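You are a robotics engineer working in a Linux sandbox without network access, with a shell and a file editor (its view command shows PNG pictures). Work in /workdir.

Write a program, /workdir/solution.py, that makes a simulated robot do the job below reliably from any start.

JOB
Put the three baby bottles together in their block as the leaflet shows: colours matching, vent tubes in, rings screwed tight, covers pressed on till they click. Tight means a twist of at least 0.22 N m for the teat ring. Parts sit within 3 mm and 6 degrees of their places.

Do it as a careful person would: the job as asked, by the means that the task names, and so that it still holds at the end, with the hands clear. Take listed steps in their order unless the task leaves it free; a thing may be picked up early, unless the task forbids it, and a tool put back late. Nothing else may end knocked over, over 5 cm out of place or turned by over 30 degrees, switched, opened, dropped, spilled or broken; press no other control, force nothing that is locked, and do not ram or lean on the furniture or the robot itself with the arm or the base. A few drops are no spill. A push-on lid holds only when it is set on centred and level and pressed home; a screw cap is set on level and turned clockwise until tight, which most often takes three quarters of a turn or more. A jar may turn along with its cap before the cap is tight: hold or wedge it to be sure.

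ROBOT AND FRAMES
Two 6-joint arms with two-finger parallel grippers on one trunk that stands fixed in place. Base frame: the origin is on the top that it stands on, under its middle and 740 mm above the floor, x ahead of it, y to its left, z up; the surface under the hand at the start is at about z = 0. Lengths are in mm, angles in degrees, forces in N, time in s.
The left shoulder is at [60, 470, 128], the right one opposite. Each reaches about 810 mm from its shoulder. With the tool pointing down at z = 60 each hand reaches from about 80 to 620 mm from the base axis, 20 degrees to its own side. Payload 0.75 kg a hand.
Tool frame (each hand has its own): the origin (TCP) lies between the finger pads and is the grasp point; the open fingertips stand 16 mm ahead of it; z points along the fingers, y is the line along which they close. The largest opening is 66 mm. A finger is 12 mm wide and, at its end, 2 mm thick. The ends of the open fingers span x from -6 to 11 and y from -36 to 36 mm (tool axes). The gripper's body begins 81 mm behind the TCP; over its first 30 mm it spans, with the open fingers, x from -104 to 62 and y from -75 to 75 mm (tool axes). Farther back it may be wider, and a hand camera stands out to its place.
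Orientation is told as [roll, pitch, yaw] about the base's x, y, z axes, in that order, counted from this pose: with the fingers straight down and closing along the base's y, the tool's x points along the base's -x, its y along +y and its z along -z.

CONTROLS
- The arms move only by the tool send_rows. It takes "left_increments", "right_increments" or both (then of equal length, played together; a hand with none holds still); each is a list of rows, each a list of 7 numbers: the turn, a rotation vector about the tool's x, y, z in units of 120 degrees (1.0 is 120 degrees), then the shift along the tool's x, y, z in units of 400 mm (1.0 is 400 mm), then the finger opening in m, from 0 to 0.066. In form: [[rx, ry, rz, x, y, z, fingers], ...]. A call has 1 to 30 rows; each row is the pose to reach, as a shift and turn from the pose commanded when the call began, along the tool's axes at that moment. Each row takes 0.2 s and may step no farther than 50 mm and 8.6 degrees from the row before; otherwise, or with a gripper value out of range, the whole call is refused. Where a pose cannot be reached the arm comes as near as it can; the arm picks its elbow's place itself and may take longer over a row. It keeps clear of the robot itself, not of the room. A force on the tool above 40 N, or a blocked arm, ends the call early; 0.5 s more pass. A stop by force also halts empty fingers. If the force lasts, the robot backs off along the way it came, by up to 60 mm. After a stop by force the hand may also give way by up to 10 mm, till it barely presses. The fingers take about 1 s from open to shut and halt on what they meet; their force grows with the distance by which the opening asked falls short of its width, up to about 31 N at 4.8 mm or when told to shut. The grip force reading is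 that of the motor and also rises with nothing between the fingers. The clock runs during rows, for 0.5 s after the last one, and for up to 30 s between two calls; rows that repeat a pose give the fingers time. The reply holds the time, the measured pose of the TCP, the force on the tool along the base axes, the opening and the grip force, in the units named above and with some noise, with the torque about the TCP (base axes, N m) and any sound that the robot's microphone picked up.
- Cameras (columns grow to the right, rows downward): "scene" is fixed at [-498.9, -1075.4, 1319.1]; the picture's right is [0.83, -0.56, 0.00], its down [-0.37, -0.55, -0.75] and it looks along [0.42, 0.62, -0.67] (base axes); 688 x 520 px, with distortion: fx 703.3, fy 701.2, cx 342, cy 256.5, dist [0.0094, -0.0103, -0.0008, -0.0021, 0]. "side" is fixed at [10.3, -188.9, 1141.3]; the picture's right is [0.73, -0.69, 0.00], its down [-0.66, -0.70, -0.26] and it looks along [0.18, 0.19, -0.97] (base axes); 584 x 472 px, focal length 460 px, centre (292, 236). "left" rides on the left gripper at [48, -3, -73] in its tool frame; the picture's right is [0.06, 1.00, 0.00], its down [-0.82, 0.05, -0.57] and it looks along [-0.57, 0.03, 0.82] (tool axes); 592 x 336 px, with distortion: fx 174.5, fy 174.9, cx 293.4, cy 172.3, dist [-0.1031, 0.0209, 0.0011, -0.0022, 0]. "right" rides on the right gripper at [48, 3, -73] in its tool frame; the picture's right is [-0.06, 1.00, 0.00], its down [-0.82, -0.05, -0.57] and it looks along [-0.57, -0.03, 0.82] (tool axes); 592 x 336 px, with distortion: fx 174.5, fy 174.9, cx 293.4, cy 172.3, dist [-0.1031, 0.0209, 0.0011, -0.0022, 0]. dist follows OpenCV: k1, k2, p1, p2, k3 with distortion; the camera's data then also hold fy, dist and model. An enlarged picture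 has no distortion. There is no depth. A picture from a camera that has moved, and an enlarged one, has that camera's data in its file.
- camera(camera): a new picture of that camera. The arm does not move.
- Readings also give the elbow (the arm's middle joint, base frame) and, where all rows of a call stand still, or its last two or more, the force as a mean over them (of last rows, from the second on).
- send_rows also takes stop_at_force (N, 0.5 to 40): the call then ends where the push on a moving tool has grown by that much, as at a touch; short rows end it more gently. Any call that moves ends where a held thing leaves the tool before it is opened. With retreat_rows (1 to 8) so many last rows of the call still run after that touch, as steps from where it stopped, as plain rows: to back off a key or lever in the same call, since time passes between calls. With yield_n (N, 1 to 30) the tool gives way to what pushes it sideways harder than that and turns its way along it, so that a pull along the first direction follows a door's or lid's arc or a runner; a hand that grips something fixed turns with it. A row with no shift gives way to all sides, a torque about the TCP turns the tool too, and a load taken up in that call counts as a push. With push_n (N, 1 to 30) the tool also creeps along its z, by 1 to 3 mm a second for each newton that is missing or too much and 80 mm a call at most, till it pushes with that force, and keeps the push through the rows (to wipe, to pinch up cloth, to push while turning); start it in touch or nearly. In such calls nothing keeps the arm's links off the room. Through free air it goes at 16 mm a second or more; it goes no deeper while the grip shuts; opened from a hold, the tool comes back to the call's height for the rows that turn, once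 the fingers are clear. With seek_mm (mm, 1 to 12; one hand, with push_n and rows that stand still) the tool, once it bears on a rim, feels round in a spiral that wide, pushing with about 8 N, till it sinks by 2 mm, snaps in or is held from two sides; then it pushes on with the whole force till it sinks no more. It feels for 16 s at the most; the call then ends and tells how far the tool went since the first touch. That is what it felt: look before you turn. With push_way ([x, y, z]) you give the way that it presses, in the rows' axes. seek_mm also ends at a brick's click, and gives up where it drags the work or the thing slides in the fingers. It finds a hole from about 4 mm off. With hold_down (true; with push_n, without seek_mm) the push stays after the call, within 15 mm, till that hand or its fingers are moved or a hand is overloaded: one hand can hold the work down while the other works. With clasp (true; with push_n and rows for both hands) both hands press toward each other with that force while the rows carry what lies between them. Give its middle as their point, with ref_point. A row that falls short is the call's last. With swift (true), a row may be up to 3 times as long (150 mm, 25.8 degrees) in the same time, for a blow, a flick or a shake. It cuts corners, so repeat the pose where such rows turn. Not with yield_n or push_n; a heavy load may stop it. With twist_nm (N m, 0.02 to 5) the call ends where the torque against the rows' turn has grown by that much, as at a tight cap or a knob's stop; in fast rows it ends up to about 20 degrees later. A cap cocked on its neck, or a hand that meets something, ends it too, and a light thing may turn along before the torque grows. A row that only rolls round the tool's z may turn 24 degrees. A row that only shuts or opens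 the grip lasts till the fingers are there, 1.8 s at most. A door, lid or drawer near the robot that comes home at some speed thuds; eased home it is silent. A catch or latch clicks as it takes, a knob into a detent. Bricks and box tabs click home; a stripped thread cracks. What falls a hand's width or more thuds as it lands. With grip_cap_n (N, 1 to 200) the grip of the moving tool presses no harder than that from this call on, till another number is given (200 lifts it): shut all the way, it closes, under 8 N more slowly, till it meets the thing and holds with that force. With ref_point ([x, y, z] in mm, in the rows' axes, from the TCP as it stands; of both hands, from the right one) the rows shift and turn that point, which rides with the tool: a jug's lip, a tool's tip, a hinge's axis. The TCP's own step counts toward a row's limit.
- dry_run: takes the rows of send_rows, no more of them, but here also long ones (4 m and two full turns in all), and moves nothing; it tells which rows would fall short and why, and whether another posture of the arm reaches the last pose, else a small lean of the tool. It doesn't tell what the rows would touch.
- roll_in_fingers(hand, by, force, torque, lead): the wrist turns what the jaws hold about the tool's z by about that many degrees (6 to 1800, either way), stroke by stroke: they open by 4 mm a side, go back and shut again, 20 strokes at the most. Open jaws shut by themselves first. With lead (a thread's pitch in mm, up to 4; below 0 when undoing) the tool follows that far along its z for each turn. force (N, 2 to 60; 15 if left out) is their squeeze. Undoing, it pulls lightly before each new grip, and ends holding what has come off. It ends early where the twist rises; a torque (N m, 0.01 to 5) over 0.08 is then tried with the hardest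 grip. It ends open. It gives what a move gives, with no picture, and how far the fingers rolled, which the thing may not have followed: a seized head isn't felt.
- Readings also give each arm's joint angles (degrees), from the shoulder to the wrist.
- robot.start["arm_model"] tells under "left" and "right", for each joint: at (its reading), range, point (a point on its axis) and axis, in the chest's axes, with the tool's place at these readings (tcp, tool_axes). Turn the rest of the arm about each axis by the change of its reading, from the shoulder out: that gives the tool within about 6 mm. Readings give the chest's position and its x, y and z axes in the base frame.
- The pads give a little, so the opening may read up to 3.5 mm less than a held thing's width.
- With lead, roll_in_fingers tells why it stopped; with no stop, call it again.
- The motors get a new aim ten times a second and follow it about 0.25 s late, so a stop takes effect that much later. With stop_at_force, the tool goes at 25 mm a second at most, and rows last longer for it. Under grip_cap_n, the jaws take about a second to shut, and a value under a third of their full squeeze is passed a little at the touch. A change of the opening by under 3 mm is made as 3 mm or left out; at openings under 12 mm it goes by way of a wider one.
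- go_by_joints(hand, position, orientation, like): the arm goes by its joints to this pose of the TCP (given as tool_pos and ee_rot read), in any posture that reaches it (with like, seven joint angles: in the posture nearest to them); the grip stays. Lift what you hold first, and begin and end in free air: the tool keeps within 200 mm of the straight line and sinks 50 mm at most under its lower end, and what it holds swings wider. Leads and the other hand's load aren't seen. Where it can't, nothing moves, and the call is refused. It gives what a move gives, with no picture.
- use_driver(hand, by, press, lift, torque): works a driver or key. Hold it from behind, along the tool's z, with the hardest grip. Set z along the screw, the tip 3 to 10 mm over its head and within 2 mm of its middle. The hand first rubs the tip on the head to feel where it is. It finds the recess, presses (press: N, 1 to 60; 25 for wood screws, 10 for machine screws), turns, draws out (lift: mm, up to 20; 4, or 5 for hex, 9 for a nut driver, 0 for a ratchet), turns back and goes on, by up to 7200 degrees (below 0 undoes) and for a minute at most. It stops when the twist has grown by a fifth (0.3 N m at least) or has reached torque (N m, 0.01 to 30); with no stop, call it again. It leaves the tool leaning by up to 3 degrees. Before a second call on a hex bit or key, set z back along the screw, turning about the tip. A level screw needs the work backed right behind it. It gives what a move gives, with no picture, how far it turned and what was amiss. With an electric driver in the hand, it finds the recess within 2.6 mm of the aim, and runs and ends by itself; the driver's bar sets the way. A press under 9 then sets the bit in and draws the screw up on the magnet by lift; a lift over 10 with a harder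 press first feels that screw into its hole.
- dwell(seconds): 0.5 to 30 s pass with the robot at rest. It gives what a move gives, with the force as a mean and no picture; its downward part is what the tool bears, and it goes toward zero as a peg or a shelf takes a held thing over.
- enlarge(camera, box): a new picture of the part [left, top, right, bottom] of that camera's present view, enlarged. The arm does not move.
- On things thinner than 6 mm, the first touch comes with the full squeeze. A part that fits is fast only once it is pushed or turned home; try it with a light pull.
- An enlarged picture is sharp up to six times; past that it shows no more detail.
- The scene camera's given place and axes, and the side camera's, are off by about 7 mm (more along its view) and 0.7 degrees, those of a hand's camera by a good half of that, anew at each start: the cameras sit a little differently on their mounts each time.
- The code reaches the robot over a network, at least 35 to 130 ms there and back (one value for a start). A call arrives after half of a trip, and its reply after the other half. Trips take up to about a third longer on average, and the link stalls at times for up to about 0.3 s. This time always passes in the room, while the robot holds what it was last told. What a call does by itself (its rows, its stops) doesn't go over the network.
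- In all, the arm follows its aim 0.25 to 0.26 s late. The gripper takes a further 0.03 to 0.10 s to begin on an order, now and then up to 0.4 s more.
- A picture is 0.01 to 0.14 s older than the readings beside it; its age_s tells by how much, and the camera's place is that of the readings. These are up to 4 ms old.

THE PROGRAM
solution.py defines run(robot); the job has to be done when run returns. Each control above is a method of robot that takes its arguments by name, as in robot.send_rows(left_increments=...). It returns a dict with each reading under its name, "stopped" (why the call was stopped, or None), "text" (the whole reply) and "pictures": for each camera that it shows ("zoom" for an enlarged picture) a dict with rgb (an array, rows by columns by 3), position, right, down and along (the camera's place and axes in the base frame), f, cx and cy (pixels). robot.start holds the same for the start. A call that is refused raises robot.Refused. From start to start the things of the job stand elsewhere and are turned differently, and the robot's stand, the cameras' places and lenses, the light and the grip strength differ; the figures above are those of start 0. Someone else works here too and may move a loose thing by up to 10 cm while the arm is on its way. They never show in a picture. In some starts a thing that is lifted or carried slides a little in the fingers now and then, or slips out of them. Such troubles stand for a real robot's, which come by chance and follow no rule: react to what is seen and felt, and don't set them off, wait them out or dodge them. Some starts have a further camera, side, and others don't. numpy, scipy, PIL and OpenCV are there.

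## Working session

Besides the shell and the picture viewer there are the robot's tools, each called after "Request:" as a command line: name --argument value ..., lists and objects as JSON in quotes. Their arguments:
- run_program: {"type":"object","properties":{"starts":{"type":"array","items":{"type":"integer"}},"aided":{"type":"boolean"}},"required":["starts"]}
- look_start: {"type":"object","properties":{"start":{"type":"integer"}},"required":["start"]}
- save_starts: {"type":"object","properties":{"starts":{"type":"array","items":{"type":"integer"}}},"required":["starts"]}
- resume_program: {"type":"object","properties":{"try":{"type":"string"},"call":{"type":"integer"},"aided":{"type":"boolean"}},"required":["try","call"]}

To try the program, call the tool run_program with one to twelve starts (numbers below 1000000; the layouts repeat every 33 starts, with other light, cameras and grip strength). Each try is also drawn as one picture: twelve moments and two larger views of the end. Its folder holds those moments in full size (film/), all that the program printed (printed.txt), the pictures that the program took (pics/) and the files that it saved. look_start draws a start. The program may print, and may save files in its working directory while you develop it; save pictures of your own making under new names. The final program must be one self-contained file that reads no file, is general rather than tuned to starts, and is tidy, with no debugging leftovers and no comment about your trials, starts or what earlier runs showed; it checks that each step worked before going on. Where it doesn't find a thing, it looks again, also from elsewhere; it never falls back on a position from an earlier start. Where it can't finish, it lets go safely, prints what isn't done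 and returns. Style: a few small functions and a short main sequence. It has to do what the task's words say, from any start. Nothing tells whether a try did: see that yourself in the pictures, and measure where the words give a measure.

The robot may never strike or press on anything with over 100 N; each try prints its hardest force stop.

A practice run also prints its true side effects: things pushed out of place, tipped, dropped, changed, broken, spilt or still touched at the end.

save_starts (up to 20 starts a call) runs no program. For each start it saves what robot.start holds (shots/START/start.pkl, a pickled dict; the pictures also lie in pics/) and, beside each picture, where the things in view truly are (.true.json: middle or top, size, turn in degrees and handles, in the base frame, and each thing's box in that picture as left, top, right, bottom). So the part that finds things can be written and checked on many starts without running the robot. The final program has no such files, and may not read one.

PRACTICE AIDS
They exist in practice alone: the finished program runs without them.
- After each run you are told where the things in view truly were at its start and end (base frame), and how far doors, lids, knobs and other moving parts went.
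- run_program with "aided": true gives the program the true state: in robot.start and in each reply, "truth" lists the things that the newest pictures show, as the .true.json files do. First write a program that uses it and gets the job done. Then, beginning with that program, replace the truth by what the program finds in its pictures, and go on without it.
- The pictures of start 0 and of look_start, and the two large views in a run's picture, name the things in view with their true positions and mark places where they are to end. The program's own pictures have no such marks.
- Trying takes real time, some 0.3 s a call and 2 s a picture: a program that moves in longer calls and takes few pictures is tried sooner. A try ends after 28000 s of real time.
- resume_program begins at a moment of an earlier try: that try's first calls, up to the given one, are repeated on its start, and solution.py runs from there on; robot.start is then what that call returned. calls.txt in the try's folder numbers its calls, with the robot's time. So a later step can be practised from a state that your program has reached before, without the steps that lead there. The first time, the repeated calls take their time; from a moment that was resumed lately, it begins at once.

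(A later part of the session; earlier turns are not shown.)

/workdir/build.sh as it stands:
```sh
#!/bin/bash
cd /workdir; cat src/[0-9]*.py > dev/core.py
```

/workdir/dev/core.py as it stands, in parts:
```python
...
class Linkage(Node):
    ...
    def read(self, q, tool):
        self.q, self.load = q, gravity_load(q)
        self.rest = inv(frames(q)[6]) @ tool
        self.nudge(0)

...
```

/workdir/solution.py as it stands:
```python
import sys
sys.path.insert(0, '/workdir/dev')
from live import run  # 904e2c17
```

```bash
cd /workdir; cat src/70_main*
```

```text
# ---------------------------------------------------------------- the job

HOLDERS = dict(bottle='block', tube='bottle', ring='bottle', cover='ring')
FASTENINGS = dict(ring=screw, cover=click_on)


def choose(scene, kind):
    """The part of this kind to do next, and its holder: the one that has been begun, or else the easiest."""
    parts = [part for part in scene.parts(kind) if not part.fitted]
    for part in parts:
        if part.handled:
            return part, part.holder
    taken = [part.holder for part in scene.parts(kind) if part.fitted]
    holders = [scene.block] * 3 if kind == 'bottle' else [h for h in scene.parts(HOLDERS[kind]) if h not in taken]
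    errands = [Errand(scene, part, holder) for part, holder in zip(parts, holders)]
    costs = np.array([[min((a.first + b.last).min(), 30) for b in errands] for a in errands])
    each = range(len(parts))
    orders = [each] if kind in ('bottle', 'ring') else itertools.permutations(each)
    order = min(orders, key=lambda order: costs[each, order].sum())
    first = np.argmin(costs[each, order])
    return parts[first], holders[order[first]]


def fit_next(scene, kind):
    locate(scene)
    part, holder = choose(scene, kind)
    install(scene, part, holder)
    if kind in FASTENINGS:
        FASTENINGS[kind](scene, part)
    part.fitted = True
    for arm in scene.arms:
        arm.heard = ''


def recover(scene):
    """Gets the hands clear after a step has failed, and notes what has slipped out of them."""
    for arm in scene.arms:
        if arm.held and arm.gap < 3:
            scene.lose(arm.held)
            arm.held = None
        if not arm.parked:
            with contextlib.suppress(Trouble):
                arm.press(0)
                if arm.held:
                    arm.glide(shifted(arm.tool.pose(), 30 * UP))
                else:
                    let_go(scene, arm)


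def withdraw(scene):
    """Sets down what a hand still holds, and takes both hands out of the way."""
    for arm in scene.arms:
        with contextlib.suppress(Trouble):
            if arm.held:
                Errand(scene, arm.held, arm.held.holder).deliver(arm, aside=True)
        with contextlib.suppress(Trouble):
            if not arm.parked:
                scene.park(arm)


def insist(scene, kind):
    """Fits one more part of a kind, in several tries if need be, and now and then with a fresh grasp."""
    for tries_left in range(11, -1, -1):
        try:
            return fit_next(scene, kind)
        except Trouble as trouble:
            recover(scene)
            if isinstance(trouble, Missing) or not tries_left:
                raise
            if tries_left % 4 == 0:
                withdraw(scene)


def run(robot):
    scene = Scene(robot)
    try:
        for kind in ('bottle', 'tube', 'ring', 'cover'):
            for _ in COLOURS:
                insist(scene, kind)
    except Trouble as trouble:
        print('Stopped, because %s.' % trouble)
        print('Not fitted:', ', '.join(part.colour + ' ' + part.kind for part in scene.things[3:] if not part.fitted))
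    withdraw(scene)
```

```bash
cd /workdir; cp dev/core.py solution.py; python3 -c "import ast;ast.parse(open('solution.py').read())"; grep -n "open(\|truth\|pickle\|print(" solution.py; head -40 solution.py
```

```text
1736:        print('Stopped, because %s.' % trouble)
1737:        print('Not fitted:', ', '.join(part.colour + ' ' + part.kind for part in scene.things[3:] if not part.fitted))
"""Put three vented baby bottles together in their block.

Lengths are in mm and angles in degrees. A pose is a 4 x 4 matrix. The hand cameras feed one Kalman
filter that holds the poses of all parts together with the errors of both arms.
"""
import contextlib
import functools
import itertools

import cv2
import numpy as np

DEG = np.pi / 180


# ---------------------------------------------------------------- geometry

def pose(shift=(0, 0, 0), turn=(0, 0, 0)):
    """The pose with this origin and this rotation vector."""
    T = np.eye(4)
    T[:3, :3], T[:3, 3] = cv2.Rodrigues(np.multiply(turn, DEG))[0], shift
    return T


def spin(axis, angle):
    """Turns about the x, y or z axis (0, 1, 2), for one angle or an array of them."""
    angle = np.multiply(angle, DEG)
    T = np.zeros(angle.shape + (4, 4))
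    i, j = (axis + 1) % 3, (axis + 2) % 3
    T[..., axis, axis] = T[..., 3, 3] = 1
    T[..., i, i] = T[..., j, j] = np.cos(angle)
    T[..., j, i], T[..., i, j] = np.sin(angle), -np.sin(angle)
    return T


def inv(T):
    return np.linalg.inv(T)


def norm(v):
```

Request:
run_program --starts '[222,223,224,226,227,229]'

```text
start 222: the program ran to its end; ended at 1224 s after 550 calls; force stops 0; side effects: none; picture: runs/046_start222/film.png
truly, at the start (base frame, mm): bottle block middle [174.0, -68.0, 15.0], turned 81.0 degrees; vented bottle middle [285.0, 298.0, 56.0], turned -157.0 degrees; vent tube middle [495.0, 258.0, 43.0], turned -80.0 degrees; vented bottle middle [172.0, 166.0, 56.0], turned -50.0 degrees; vent tube middle [417.0, -60.0, 43.0], turned -114.0 degrees; vented bottle middle [348.0, 413.0, 56.0], turned -176.0 degrees; vent tube middle [490.0, 355.0, 12.0], turned -63.0 degrees; teat ring middle [489.0, -487.0, 27.0], turned -21.0 degrees; teat cover middle [287.0, -411.0, 25.0], turned 142.0 degrees; teat ring middle [368.0, -365.0, 27.0], turned 2.0 degrees; teat cover middle [487.0, -350.0, 25.0], turned 133.0 degrees; teat ring middle [251.0, -541.0, 27.0], turned -56.0 degrees; teat cover middle [402.0, -204.0, 25.0], turned 70.0 degrees; tube stand middle [405.0, 230.0, 42.0], turned -90.0 degrees; bottle leaflet middle [602.0, -12.0, 133.0], turned -82.0 degrees
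truly, at the end (base frame, mm): bottle block middle [174.0, -69.0, 15.0], turned 81.0 degrees; vented bottle middle [157.0, -162.0, 64.0], turned -110.0 degrees; vent tube middle [190.0, 25.0, 92.0], turned 55.0 degrees; vented bottle middle [175.0, -68.0, 64.0], turned -170.0 degrees; vent tube middle [157.0, -162.0, 92.0], turned -10.0 degrees; vented bottle middle [190.0, 25.0, 64.0], turned -62.0 degrees; vent tube middle [175.0, -68.0, 92.0], turned -2.0 degrees; teat ring middle [157.0, -162.0, 135.0], turned -49.0 degrees; teat cover middle [175.0, -68.0, 145.0], turned -160.0 degrees; teat ring middle [175.0, -68.0, 135.0], turned 125.0 degrees; teat cover middle [157.0, -162.0, 145.0], turned -167.0 degrees; teat ring middle [190.0, 25.0, 135.0], turned 27.0 degrees; teat cover middle [190.0, 25.0, 145.0], turned 111.0 degrees; tube stand middle [405.0, 230.0, 42.0], turned -90.0 degrees

start 223: the program ran to its end; ended at 1300 s after 574 calls; force stops 0; side effects: none; picture: runs/046_start223/film.png
truly, at the start (base frame, mm): bottle block middle [277.0, 44.0, 15.0], turned -94.0 degrees; vented bottle middle [273.0, 460.0, 56.0], turned -41.0 degrees; vent tube middle [208.0, 320.0, 43.0], turned 87.0 degrees; vented bottle middle [400.0, 8.0, 56.0], turned 5.0 degrees; vent tube middle [477.0, 270.0, 43.0], turned -176.0 degrees; vented bottle middle [302.0, 335.0, 56.0], turned -94.0 degrees; vent tube middle [400.0, 456.0, 43.0], turned -9.0 degrees; teat ring middle [272.0, -167.0, 27.0], turned 35.0 degrees; teat cover middle [174.0, -385.0, 25.0], turned -65.0 degrees; teat ring middle [57.0, -195.0, 27.0], turned -73.0 degrees; teat cover middle [254.0, -461.0, 25.0], turned 96.0 degrees; teat ring middle [269.0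, -364.0, 27.0], turned -157.0 degrees; teat cover middle [366.0, -173.0, 25.0], turned 98.0 degrees; tube stand middle [405.0, 330.0, 42.0], turned -90.0 degrees; bottle leaflet middle [570.0, -13.0, 133.0], turned -92.0 degrees
truly, at the end (base frame, mm): bottle block middle [277.0, 44.0, 15.0], turned -95.0 degrees; vented bottle middle [285.0, 138.0, 64.0], turned 91.0 degrees; vent tube middle [285.0, 137.0, 92.0], turned -106.0 degrees; vented bottle middle [278.0, 45.0, 64.0], turned -150.0 degrees; vent tube middle [271.0, -52.0, 92.0], turned -74.0 degrees; vented bottle middle [270.0, -51.0, 64.0], turned 3.0 degrees; vent tube middle [278.0, 44.0, 92.0], turned 169.0 degrees; teat ring middle [285.0, 138.0, 135.0], turned 94.0 degrees; teat cover middle [270.0, -51.0, 145.0], turned -39.0 degrees; teat ring middle [278.0, 45.0, 135.0], turned -69.0 degrees; teat cover middle [278.0, 45.0, 145.0], turned 161.0 degrees; teat ring middle [270.0, -51.0, 135.0], turned -164.0 degrees; teat cover middle [285.0, 138.0, 145.0], turned -173.0 degrees; tube stand middle [405.0, 330.0, 42.0], turned -90.0 degrees

start 224: the program ran to its end; ended at 1213 s after 567 calls; force stops 0; side effects: none; picture: runs/046_start224/film.png
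truly, at the start (base frame, mm): bottle block middle [239.0, -97.0, 15.0], turned -85.0 degrees; vented bottle middle [220.0, 208.0, 56.0], turned 162.0 degrees; vent tube middle [367.0, 40.0, 43.0], turned 170.0 degrees; vented bottle middle [88.0, 283.0, 56.0], turned -118.0 degrees; vent tube middle [304.0, 206.0, 43.0], turned 15.0 degrees; vented bottle middle [111.0, 117.0, 56.0], turned 140.0 degrees; vent tube middle [135.0, -35.0, 43.0], turned 103.0 degrees; teat ring middle [221.0, -537.0, 27.0], turned 81.0 degrees; teat cover middle [352.0, -103.0, 25.0], turned 62.0 degrees; teat ring middle [283.0, -662.0, 27.0], turned 163.0 degrees; teat cover middle [388.0, -459.0, 25.0], turned -34.0 degrees; teat ring middle [105.0, -314.0, 27.0], turned -51.0 degrees; teat cover middle [262.0, -396.0, 25.0], turned 22.0 degrees; spare teats box middle [675.0, 370.0, 75.0], turned -83.0 degrees; tube stand middle [355.0, 180.0, 42.0], turned -90.0 degrees; bottle leaflet middle [562.0, -105.0, 133.0], turned -97.0 degrees
truly, at the end (base frame, mm): bottle block middle [239.0, -98.0, 15.0], turned -85.0 degrees; vented bottle middle [231.0, -3.0, 64.0], turned 12.0 degrees; vent tube middle [246.0, -191.0, 92.0], turned -19.0 degrees; vented bottle middle [241.0, -97.0, 64.0], turned 80.0 degrees; vent tube middle [230.0, -4.0, 92.0], turned -143.0 degrees; vented bottle middle [247.0, -191.0, 64.0], turned -84.0 degrees; vent tube middle [240.0, -98.0, 92.0], turned -82.0 degrees; teat ring middle [231.0, -3.0, 135.0], turned -146.0 degrees; teat cover middle [247.0, -191.0, 145.0], turned 68.0 degrees; teat ring middle [241.0, -97.0, 135.0], turned -101.0 degrees; teat cover middle [241.0, -97.0, 145.0], turned 33.0 degrees; teat ring middle [247.0, -191.0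, 135.0], turned -85.0 degrees; teat cover middle [231.0, -3.0, 145.0], turned 77.0 degrees; tube stand middle [355.0, 180.0, 42.0], turned -90.0 degrees

start 226: the program ran to its end; ended at 1074 s after 610 calls; force stops 0; side effects: none; picture: runs/046_start226/film.png
truly, at the start (base frame, mm): bottle block middle [291.0, 62.0, 15.0], turned -131.0 degrees; vented bottle middle [285.0, 420.0, 56.0], turned -25.0 degrees; vent tube middle [342.0, 365.0, 12.0], turned -176.0 degrees; vented bottle middle [152.0, 268.0, 56.0], turned 118.0 degrees; vent tube middle [493.0, 304.0, 43.0], turned 100.0 degrees; vented bottle middle [380.0, 520.0, 56.0], turned 159.0 degrees; vent tube middle [200.0, 404.0, 43.0], turned 17.0 degrees; teat ring middle [468.0, -389.0, 27.0], turned -120.0 degrees; teat cover middle [353.0, -512.0, 25.0], turned -101.0 degrees; teat ring middle [70.0, -193.0, 27.0], turned 29.0 degrees; teat cover middle [241.0, -225.0, 25.0], turned 171.0 degrees; teat ring middle [107.0, -295.0, 27.0], turned 0.0 degrees; teat cover middle [333.0, -321.0, 25.0], turned -71.0 degrees; tube stand middle [439.0, 331.0, 42.0], turned -93.0 degrees; bottle leaflet middle [581.0, -18.0, 133.0], turned -102.0 degrees
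truly, at the end (base frame, mm): bottle block middle [291.0, 62.0, 15.0], turned -131.0 degrees; vented bottle middle [354.0, 134.0, 64.0], turned -67.0 degrees; vent tube middle [342.0, 365.0, 12.0], turned -176.0 degrees; vented bottle middle [291.0, 63.0, 64.0], turned 122.0 degrees; vent tube middle [291.0, 71.0, 93.0], turned 48.0 degrees; vented bottle middle [229.0, -10.0, 64.0], turned 69.0 degrees; vent tube middle [353.0, 134.0, 93.0], turned -10.0 degrees; teat ring middle [468.0, -389.0, 27.0], turned -120.0 degrees; teat cover middle [353.0, -512.0, 25.0], turned -101.0 degrees; teat ring middle [70.0, -193.0, 27.0], turned 29.0 degrees; teat cover middle [241.0, -225.0, 25.0], turned 171.0 degrees; teat ring middle [107.0, -295.0, 27.0], turned 0.0 degrees; teat cover middle [333.0, -321.0, 25.0], turned -71.0 degrees; tube stand middle [439.0, 331.0, 42.0], turned -93.0 degrees
Stopped, because a tube is nowhere to be seen.
Not fitted: green ring, orange ring, purple ring, blue tube, white cover, blue tube, white cover, white cover

start 227: the program ran to its end; ended at 1368 s after 619 calls; force stops 0; side effects: none; picture: runs/046_start227/film.png
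truly, at the start (base frame, mm): bottle block middle [178.0, -68.0, 15.0], turned -84.0 degrees; vented bottle middle [131.0, 296.0, 56.0], turned -119.0 degrees; vent tube middle [358.0, 141.0, 43.0], turned 27.0 degrees; vented bottle middle [301.0, 31.0, 56.0], turned -12.0 degrees; vent tube middle [208.0, 266.0, 43.0], turned 23.0 degrees; vented bottle middle [300.0, 334.0, 56.0], turned 174.0 degrees; vent tube middle [362.0, -67.0, 12.0], turned -82.0 degrees; teat ring middle [128.0, -270.0, 27.0], turned -37.0 degrees; teat cover middle [342.0, -263.0, 25.0], turned 173.0 degrees; teat ring middle [204.0, -433.0, 27.0], turned -70.0 degrees; teat cover middle [537.0, -415.0, 25.0], turned 52.0 degrees; teat ring middle [271.0, -307.0, 27.0], turned 85.0 degrees; teat cover middle [387.0, -486.0, 25.0], turned 147.0 degrees; tube stand middle [405.0, 280.0, 42.0], turned -90.0 degrees; spare teats box middle [725.0, 470.0, 75.0], turned -83.0 degrees
truly, at the end (base frame, mm): bottle block middle [178.0, -68.0, 15.0], turned -85.0 degrees; vented bottle middle [169.0, 27.0, 64.0], turned 2.0 degrees; vent tube middle [169.0, 27.0, 92.0], turned 151.0 degrees; vented bottle middle [177.0, -68.0, 64.0], turned 83.0 degrees; vent tube middle [177.0, -68.0, 92.0], turned 95.0 degrees; vented bottle middle [186.0, -162.0, 64.0], turned -76.0 degrees; vent tube middle [186.0, -161.0, 92.0], turned -61.0 degrees; teat ring middle [169.0, 27.0, 135.0], turned -80.0 degrees; teat cover middle [177.0, -68.0, 145.0], turned -148.0 degrees; teat ring middle [177.0, -68.0, 135.0], turned -86.0 degrees; teat cover middle [169.0, 27.0, 145.0], turned 90.0 degrees; teat ring middle [186.0, -162.0, 135.0], turned 79.0 degrees; teat cover middle [186.0, -162.0, 145.0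], turned -143.0 degrees; tube stand middle [405.0, 280.0, 42.0], turned -90.0 degrees

start 229: the program ran to its end; ended at 1337 s after 608 calls; force stops 0; side effects: none; picture: runs/046_start229/film.png
truly, at the start (base frame, mm): bottle block middle [238.0, 120.0, 15.0], turned -3.0 degrees; vented bottle middle [307.0, 449.0, 56.0], turned -139.0 degrees; vent tube middle [488.0, 339.0, 43.0], turned -127.0 degrees; vented bottle middle [306.0, 250.0, 56.0], turned -11.0 degrees; vent tube middle [206.0, 224.0, 43.0], turned 150.0 degrees; vented bottle middle [286.0, 332.0, 56.0], turned 166.0 degrees; vent tube middle [340.0, -27.0, 12.0], turned 109.0 degrees; teat ring middle [104.0, -62.0, 27.0], turned 165.0 degrees; teat cover middle [73.0, -290.0, 25.0], turned -65.0 degrees; teat ring middle [186.0, -164.0, 27.0], turned 157.0 degrees; teat cover middle [380.0, -370.0, 25.0], turned 6.0 degrees; teat ring middle [496.0, -470.0, 27.0], turned 10.0 degrees; teat cover middle [262.0, -342.0, 25.0], turned -151.0 degrees; bottle leaflet middle [522.0, -22.0, 133.0], turned -85.0 degrees; tube stand middle [405.0, 330.0, 42.0], turned -90.0 degrees
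truly, at the end (base frame, mm): bottle block middle [238.0, 120.0, 15.0], turned -4.0 degrees; vented bottle middle [143.0, 126.0, 64.0], turned -33.0 degrees; vent tube middle [238.0, 122.0, 92.0], turned -14.0 degrees; vented bottle middle [238.0, 121.0, 64.0], turned 135.0 degrees; vent tube middle [144.0, 126.0, 92.0], turned -45.0 degrees; vented bottle middle [334.0, 114.0, 64.0], turned -62.0 degrees; vent tube middle [333.0, 114.0, 92.0], turned 122.0 degrees; teat ring middle [143.0, 126.0, 135.0], turned 161.0 degrees; teat cover middle [143.0, 126.0, 145.0], turned 136.0 degrees; teat ring middle [238.0, 121.0, 135.0], turned 137.0 degrees; teat cover middle [334.0, 114.0, 145.0], turned -55.0 degrees; teat ring middle [334.0, 114.0, 135.0], turned -9.0 degrees; teat cover middle [238.0, 121.0, 145.0], turned 156.0 degrees; tube stand middle [405.0, 330.0, 42.0], turned -90.0 degrees
```

```bash
cd /workdir; ls runs/046_start226 runs/046_start226/pics | head -30; ls runs/046_start226/pics | wc -l; cat runs/046_start226/printed.txt; head -20 runs/046_start226/calls.txt; wc -l runs/046_start226/calls.txt
```

```text
runs/046_start226:
calls.txt
film
film.png
pics
printed.txt
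solution.py

runs/046_start226/pics:
000_left.json
000_left.png
000_right.json
000_right.png
000_scene.json
000_scene.png
000_side.json
000_side.png
005_left.json
005_left.png
006_zoom.json
006_zoom.png
007_zoom.json
007_zoom.png
010_left.json
010_left.png
011_zoom.json
011_zoom.png
012_zoom.json
012_zoom.png
015_left.json
764
Stopped, because a tube is nowhere to be seen.
Not fitted: green ring, orange ring, purple ring, blue tube, white cover, blue tube, white cover, white cover
1 5.8 s send_rows
2 11.0 s send_rows
3 11.1 s camera
4 12.3 s enlarge
5 12.7 s enlarge
6 17.5 s send_rows
7 17.6 s camera
8 18.6 s enlarge
9 19.1 s enlarge
10 23.6 s send_rows
11 23.6 s camera
12 24.1 s enlarge
13 24.5 s enlarge
14 28.5 s send_rows
15 28.6 s camera
16 29.2 s enlarge
17 29.6 s enlarge
18 35.9 s send_rows
19 36.0 s camera
20 36.4 s enlarge
610 runs/046_start226/calls.txt
```

View /workdir/runs/046_start226/film.png

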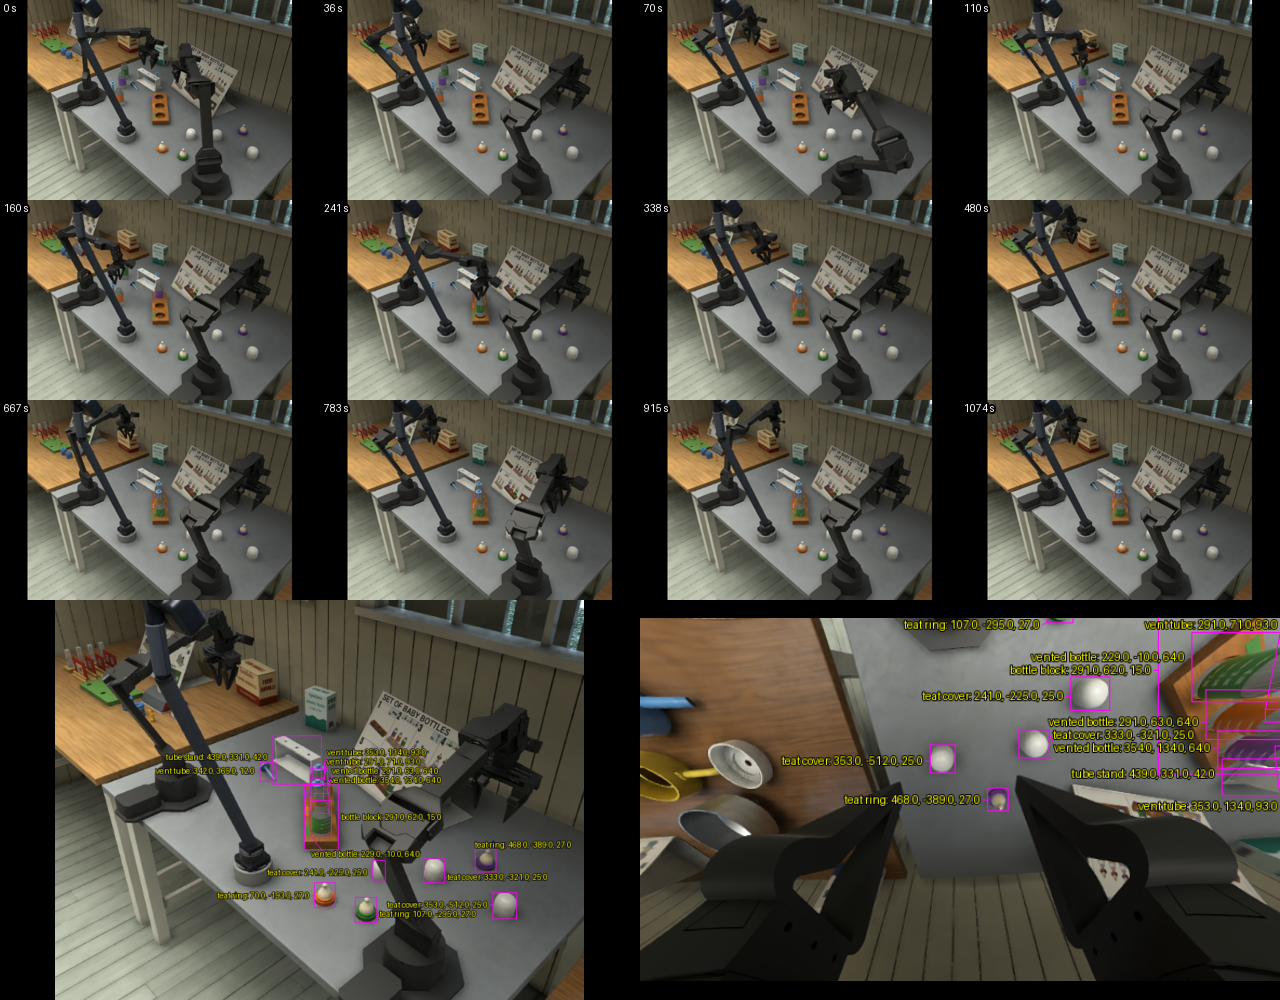

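```bash
cd /workdir; cat src/50_scene* ; cat mk.sh; ls dev
```

```text
# ---------------------------------------------------------------- the scene

# The spread of a thing that has just been found, and the play of a thing, by how it rests.
FLAT, ANYHOW = [40, 40, .3, .1, .1, 20], [40, 40, 5, 5, 5, 20]
SLIDING, TUMBLING, SEATED = np.array([(2, 2, 0, 0, 0, 1), (2, 2, 1.5, 1.5, 1.5, 1), (.5, .5, 0, 0, 0, 0)])
GRIPPED = np.array([1.5, .5, 1.5, 1, 2.5, 1])
SURE = 2


class Scene:
    """The arms, and all that is known about the things on the table."""

    def __init__(self, robot):
        self.robot, self.belief = robot, Belief()
        self.arms = [Arm(robot, self.belief, side) for side in ('left', 'right')]
        kinds = ([('block', 'wood'), ('stand', 'white'), ('leaflet', 'white')]
                 + [(kind, colour) for kind in ('bottle', 'ring') for colour in COLOURS]
                 + [('tube', 'blue'), ('cover', 'white')] * 3)
        self.things = [Thing(self.belief, kind, colour) for kind, colour in kinds]
        self.block, self.leaflet = self.things[0], self.things[2]
        self.sought, self.marks = list(self.things), np.zeros((len(POCKETS), len(COLOURS)))

    def parts(self, kind):
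        return [thing for thing in self.things if thing.kind == kind]

    def lose(self, thing):
        thing.attach(None, thing.pose(), ANYHOW)
        thing.credit = 0

    def doubt(self, thing):
        """Marks a thing to be looked at again."""
        thing.credit = min(thing.credit, 1)

    def shake(self, thing, amount):
        self.belief.loosen(thing.slot, amount * thing.play)

    def grasp(self, arm, thing):
        """Notes that the fingers have shut on a part, which centres it between them."""
        local = inv(arm.tool.pose()) @ thing.pose()
        local = aligned(local, unit(local[:3, 2] * (1, 0, 1)))
        local[1, 3] = 0
        thing.attach(arm.tool, local, [1, .3, 1, .5, 1.5, .5])
        arm.held, thing.play, thing.credit = thing, GRIPPED, SURE + 1

    def expect(self, thing, parent, local, sigma):
        thing.attach(parent, local, sigma)
        thing.play = TUMBLING

    def release(self, arm, holder):
        thing, arm.held = arm.held, None
        local = inv(holder.pose()) @ thing.pose() if holder else thing.pose()
        self.expect(thing, holder, local, [1.5, 1.5, 2, 2, 2, 2])

    def settle(self, thing, seat, slack):
        """Notes that a part rests level on its seat, about this near to its middle."""
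        self.belief.observe(thing, thing.parent, like(thing.local, seat), np.diag([1 / slack] * 2 + [5, 8, 8, 0]))
        thing.play = SEATED

    def others(self, *left_out):
        return [(thing.kind, thing.pose()) for thing in self.things if thing.known() and thing not in left_out]

    def obstacles(self, *left_out):
        fixed = [('mast', pose((-10, 0, 0)))] + [('shoulder', arm.origin) for arm in self.arms]
        return fixed + self.others(*left_out, *[arm.held for arm in self.arms])

    def look(self, arm, box=None, wanted=()):
        """Takes a picture, follows the known things in it and searches it for the wanted ones."""
        reply = self.robot.enlarge(camera=arm.side, box=box) if box else self.robot.camera(camera=arm.side)
        view = View(reply['pictures']['zoom' if box else arm.side], arm.camera, arm.gains)
        if not arm.held and not box:
            arm.fingers.gap = arm.gap
            fit = Fit(view, arm.fingers, arm.fingers.pose(), self.belief.spread(arm.fingers, arm.camera), [])
            if fit.share > .5:
                self.accept(view, arm.fingers, fit)
        view.cover_fingers(arm.tool.pose(), arm.gap)
        for thing in self.things:
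            thing.shown, thing.seen = 0, False
        near = [thing for thing in self.things if thing.known() and norm(thing.place() - view.eye) < 650]
        if np.trace(self.belief.spread(arm.camera)[3:, 3:]) > 1.5:
            near.sort(key=lambda thing: -self.fit(view, thing).worth(thing))
        for thing in filter(Thing.known, near):
            self.follow(view, thing)
        self.discover(view, [thing for thing in wanted if not thing.credit])
        if self.block.seen and not any(bottle.handled for bottle in self.parts('bottle')):
            self.read_marks(view)
        return view

    def accept(self, view, thing, fit):
        self.belief.observe(thing, view.camera, fit.seen, fit.root)
        view.update()
        thing.seen = True

    def fit(self, view, thing, plays=1):
        spread = self.belief.spread(thing, view.camera) + np.diag((plays * thing.play + [.7, .7, .7, .3, .3, .3]) ** 2)
        return Fit(view, thing, thing.pose(), spread, self.others(thing))

    def follow(self, view, thing):
        """Fits a thing near where it is believed to be, or else a little farther off, and keeps count of its credit."""
        self.shake(thing, .05)
        fit, convincing = self.fit(view, thing), thing.convincing
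        away, overhead = norm(view.eye - thing.place()), unit(view.eye - thing.place())[2] > .6
        if fit.share < convincing and fit.shown > .4 and away < 280:
            wide = max([self.fit(view, thing, 4)] + self.swivelled(view, thing), key=lambda other: other.share)
            if wide.share > max(.92 * convincing, fit.share + .12):
                if tilt(inv(wide.guess) @ fit.guess) > 5:
                    thing.attach(thing.parent, inv(thing.outer()) @ wide.guess, 3 * GRIPPED)
                fit = wide
        thing.shown = fit.shown
        enough = convincing * (.7 if thing.parent else .75 if thing.credit >= SURE else .92)
        if fit.share > enough and fit.met > 12 and fit.stretch < 5:
            surprise = self.belief.surprise(thing, view.camera, fit.seen, fit.root)
            if surprise > 4 and (overhead or thing.credit < SURE):
                self.shake(thing, 2)
                surprise = self.belief.surprise(thing, view.camera, fit.seen, fit.root)
            fit.root /= max(surprise / 3.5, 1) ** 2
            self.accept(view, thing, fit)
            if norm(view.eye - thing.seen_from) > 60 and fit.shown > .45:
                thing.credit, thing.seen_from = min(thing.credit + 1, SURE + 1), view.eye
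        elif fit.shown > .55 and overhead and (view.focal[0] > .75 * away or fit.share < .68 * convincing):
            if not thing.parent or thing.credit < SURE:
                thing.credit -= 1
                if not thing.credit:
                    self.lose(thing)

    def swivelled(self, view, thing):
        """Fits of a held part at the angles by which it may have turned between the pads."""
        if not any(arm.held is thing and arm.camera is view.camera for arm in self.arms):
            return []
        guesses = thing.outer() @ pose(PINCH) @ spin(1, [-48, -32, -16, 16, 32, 48]) @ pose(-PINCH) @ thing.local
        fits = [Fit(view, thing, guess, np.diag([4, 4, 4, 5, 5, 5]) ** 2, self.others(thing)) for guess in guesses]
        return [fit for fit in fits if fit.shown > .4]

    def discover(self, view, wanted):
        """Searches a picture for things whose places are unknown."""
        hopeless = set()
        for thing in wanted:
            if thing.handled and self.find_on_seat(view, thing) or (thing.kind, thing.colour) in hopeless:
                continue
            leans = RESTS[thing.kind] if thing.handled or thing.kind == 'tube' else [0]
            riders = [(part.kind, inv(thing.pose()) @ part.pose()) for part in self.things if part.rides_on(thing)]
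            fit = search(view, thing, self.others(), leans, riders)
            if fit:
                thing.attach(None, fit.guess, ANYHOW if len(leans) > 1 else FLAT)
                thing.credit, thing.seen_from, thing.play = 1, view.eye, TUMBLING if len(leans) > 1 else SLIDING
                self.accept(view, thing, fit)
            else:
                hopeless.add((thing.kind, thing.colour))

    def find_on_seat(self, view, thing):
        """Whether a part that was lost near its seat shows on it, if only askew."""
        guess = thing.holder.pose() @ thing.seat @ pose(4 * UP)
        if not thing.holder.known() or norm(thing.place() - guess[:3, 3]) > 80:
            return False
        fit = Fit(view, thing, guess, np.diag([5, 5, 6, 8, 8, 1]) ** 2, self.others())
        if fit.share > .9 * thing.convincing and fit.shown > .5 and fit.stretch < 4:
            self.expect(thing, thing.holder, inv(thing.holder.pose()) @ guess, ANYHOW)
            thing.credit, thing.seen_from = 1, view.eye
            self.accept(view, thing, fit)
        return thing.seen

    def read_marks(self, view):
        """Adds up which colours show on the block's top beside each pocket."""
        for votes, x in zip(self.marks, POCKETS):
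            points = carry(self.block.pose(), [(x + dx, y, 30) for dx in range(-20, 21, 5) for y in (-37, 37)])
            for kind, T in self.others(self.block):
                points = points[~blocks_view(kind, T, points, view.eye)]
            pixels = view.project(points)
            votes += [sample(view.share(colour) * view.open, pixels).sum() for colour in COLOURS]

    def pocket(self, colour):
        """Where the pocket that is marked with this colour lies along the block."""
        order = max(itertools.permutations(range(3)), key=lambda order: self.marks[order, range(3)].sum())
        return POCKETS[order[COLOURS.index(colour)]]

    def go(self, arm, T):
        """Takes a hand to a pose by a free way, with the other arm parked."""
        for other in self.arms:
            if other is not arm and not other.parked:
                self.park(other)
        self.travel(arm, T)

    def travel(self, arm, T):
        arm.parked = False
        ceiling = 135 if self.leaflet.credit else 280
        for _ in range(2):
            arm.fly(route(arm, T, self.obstacles(), ceiling))
            if norm(arm.miss(T)) < 14:
                return
        raise Trouble('the %s arm did not get there' % arm.side)

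    def park(self, arm):
        self.travel(arm, pose(arm.origin[:3, 3] + (210, 0, 190)) @ DOWN)
        arm.parked = True


# ---------------------------------------------------------------- looking round

ZOOMS = ([40, 0, 336, 168], [256, 0, 552, 168])
SPOTS = ((230, 60), (380, 260), (470, 480), (250, 520), (130, 290))


class Missing(Trouble):
    """Something is nowhere to be found."""


def inspect(scene, spot, turn=0, height=310, arms=None):
    """Looks at a spot from above, with the arm that does so most easily, and searches for what is missing."""
    def stance(arm):
        x, y = spot[:2] - arm.origin[:2, 3]
        return (*vantage(arm, spot, np.arctan2(y, x) / DEG + turn, height, scene.obstacles()), arm)

    cost, T, arm = min(map(stance, arms or scene.arms), key=lambda option: option[0] + option[2].parked)
    if np.isfinite(cost):
        scene.go(arm, T)
        for box in (None, *ZOOMS):
            scene.look(arm, box, scene.sought)


def survey(scene, turn):
    """Looks all over the table, for as long as something is missing."""
    for arm, side in zip(scene.arms, (1, -1)):
        for x, y in SPOTS:
            if not all(thing.credit for thing in scene.sought):
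                inspect(scene, np.array([x, side * y, 0.]), turn * side, arms=[arm])


def confirm(scene, turn):
    """Looks at the last known place of each thing that is in doubt."""
    for thing in scene.sought:
        if thing.credit < SURE and thing.seen_from.any():
            inspect(scene, carry(thing.pose(), MIDDLE[thing.kind] * UP) * LEVEL, turn, 310 if thing.parent else 270)


def locate(scene):
    """Makes sure of the place of every thing, by looking from more and more sides."""
    for turn in (0, 70, -70, 140, -140):
        confirm(scene, turn + 45)
        confirm(scene, turn - 45)
        survey(scene, turn)
        if all(thing.credit >= SURE for thing in scene.sought):
            return
        for thing in scene.sought:
            if thing.credit < SURE:
                thing.convincing = max(.94 * thing.convincing, .8 * CONVINCING[thing.kind])
        if turn:
            scene.sought = [thing for thing in scene.sought if thing.credit or thing.kind not in ('stand', 'leaflet')]
    missing = {thing.kind for thing in scene.sought if not thing.credit}
    if missing:
        raise Missing('a %s is nowhere to be seen' % ' and a '.join(missing))
    for thing in scene.sought:
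        thing.credit = max(thing.credit, SURE)
#!/bin/bash
# mk.sh [python settings]  -> development solution.py
cd /workdir; ./build.sh; cat dev/core.py dev/dbg.py > dev/live.py; echo "$1" >> dev/live.py; python3 -m py_compile dev/live.py
printf "import sys\nsys.path.insert(0, '/workdir/dev')\nfrom live import run  # $(md5sum < dev/live.py | cut -c1-8)\n" > solution.py
__pycache__
ba.py
cal1.py
cal2.py
cal3.py
core.py
core021.py
core_030.py
crop.py
dbg.py
dbg021.py
ed.py
endview.py
exp_twist.py
exp_twist2.py
exp_twist3.py
exp_twist4.py
exp_twist5.py
fing.py
fit0.py
fitdim.py
flip.pkl
fric.py
fric2.py
fric3.py
fric4.py
geo.py
h.py
lib0.py
lint.py
live.py
mont.py
off.py
pl.py
rings.pkl
rp.py
summ.py
t1.py
t10.py
t11.py
t12.py
t13.py
t14.py
t15.py
t16.py
t17.py
t18.py
t19.py
t2.py
t20.py
t21.py
t22.py
t23.py
t24.py
t25.py
t26.py
t27.py
t28.py
t29.py
t3.py
t30.py
t31.py
t32.py
t33.py
t34.py
t35.py
t36.py
t37.py
t38.py
t39.py
t4.py
t40.py
t41.py
t42.py
t43.py
t44.py
t45.py
t5.py
t50.py
t51.py
t52.py
t53.py
t54.py
t55.py
t56.py
t6.py
t60.py
t61.py
t62.py
t63.py
t64.py
t65.py
t66.py
t67.py
t68.py
t69.py
t7.py
t70.py
t71.py
t72.py
t8.py
t9.py
twist.pkl
twist46.pkl
twist54.pkl
twist67.pkl
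twist68.pkl
```

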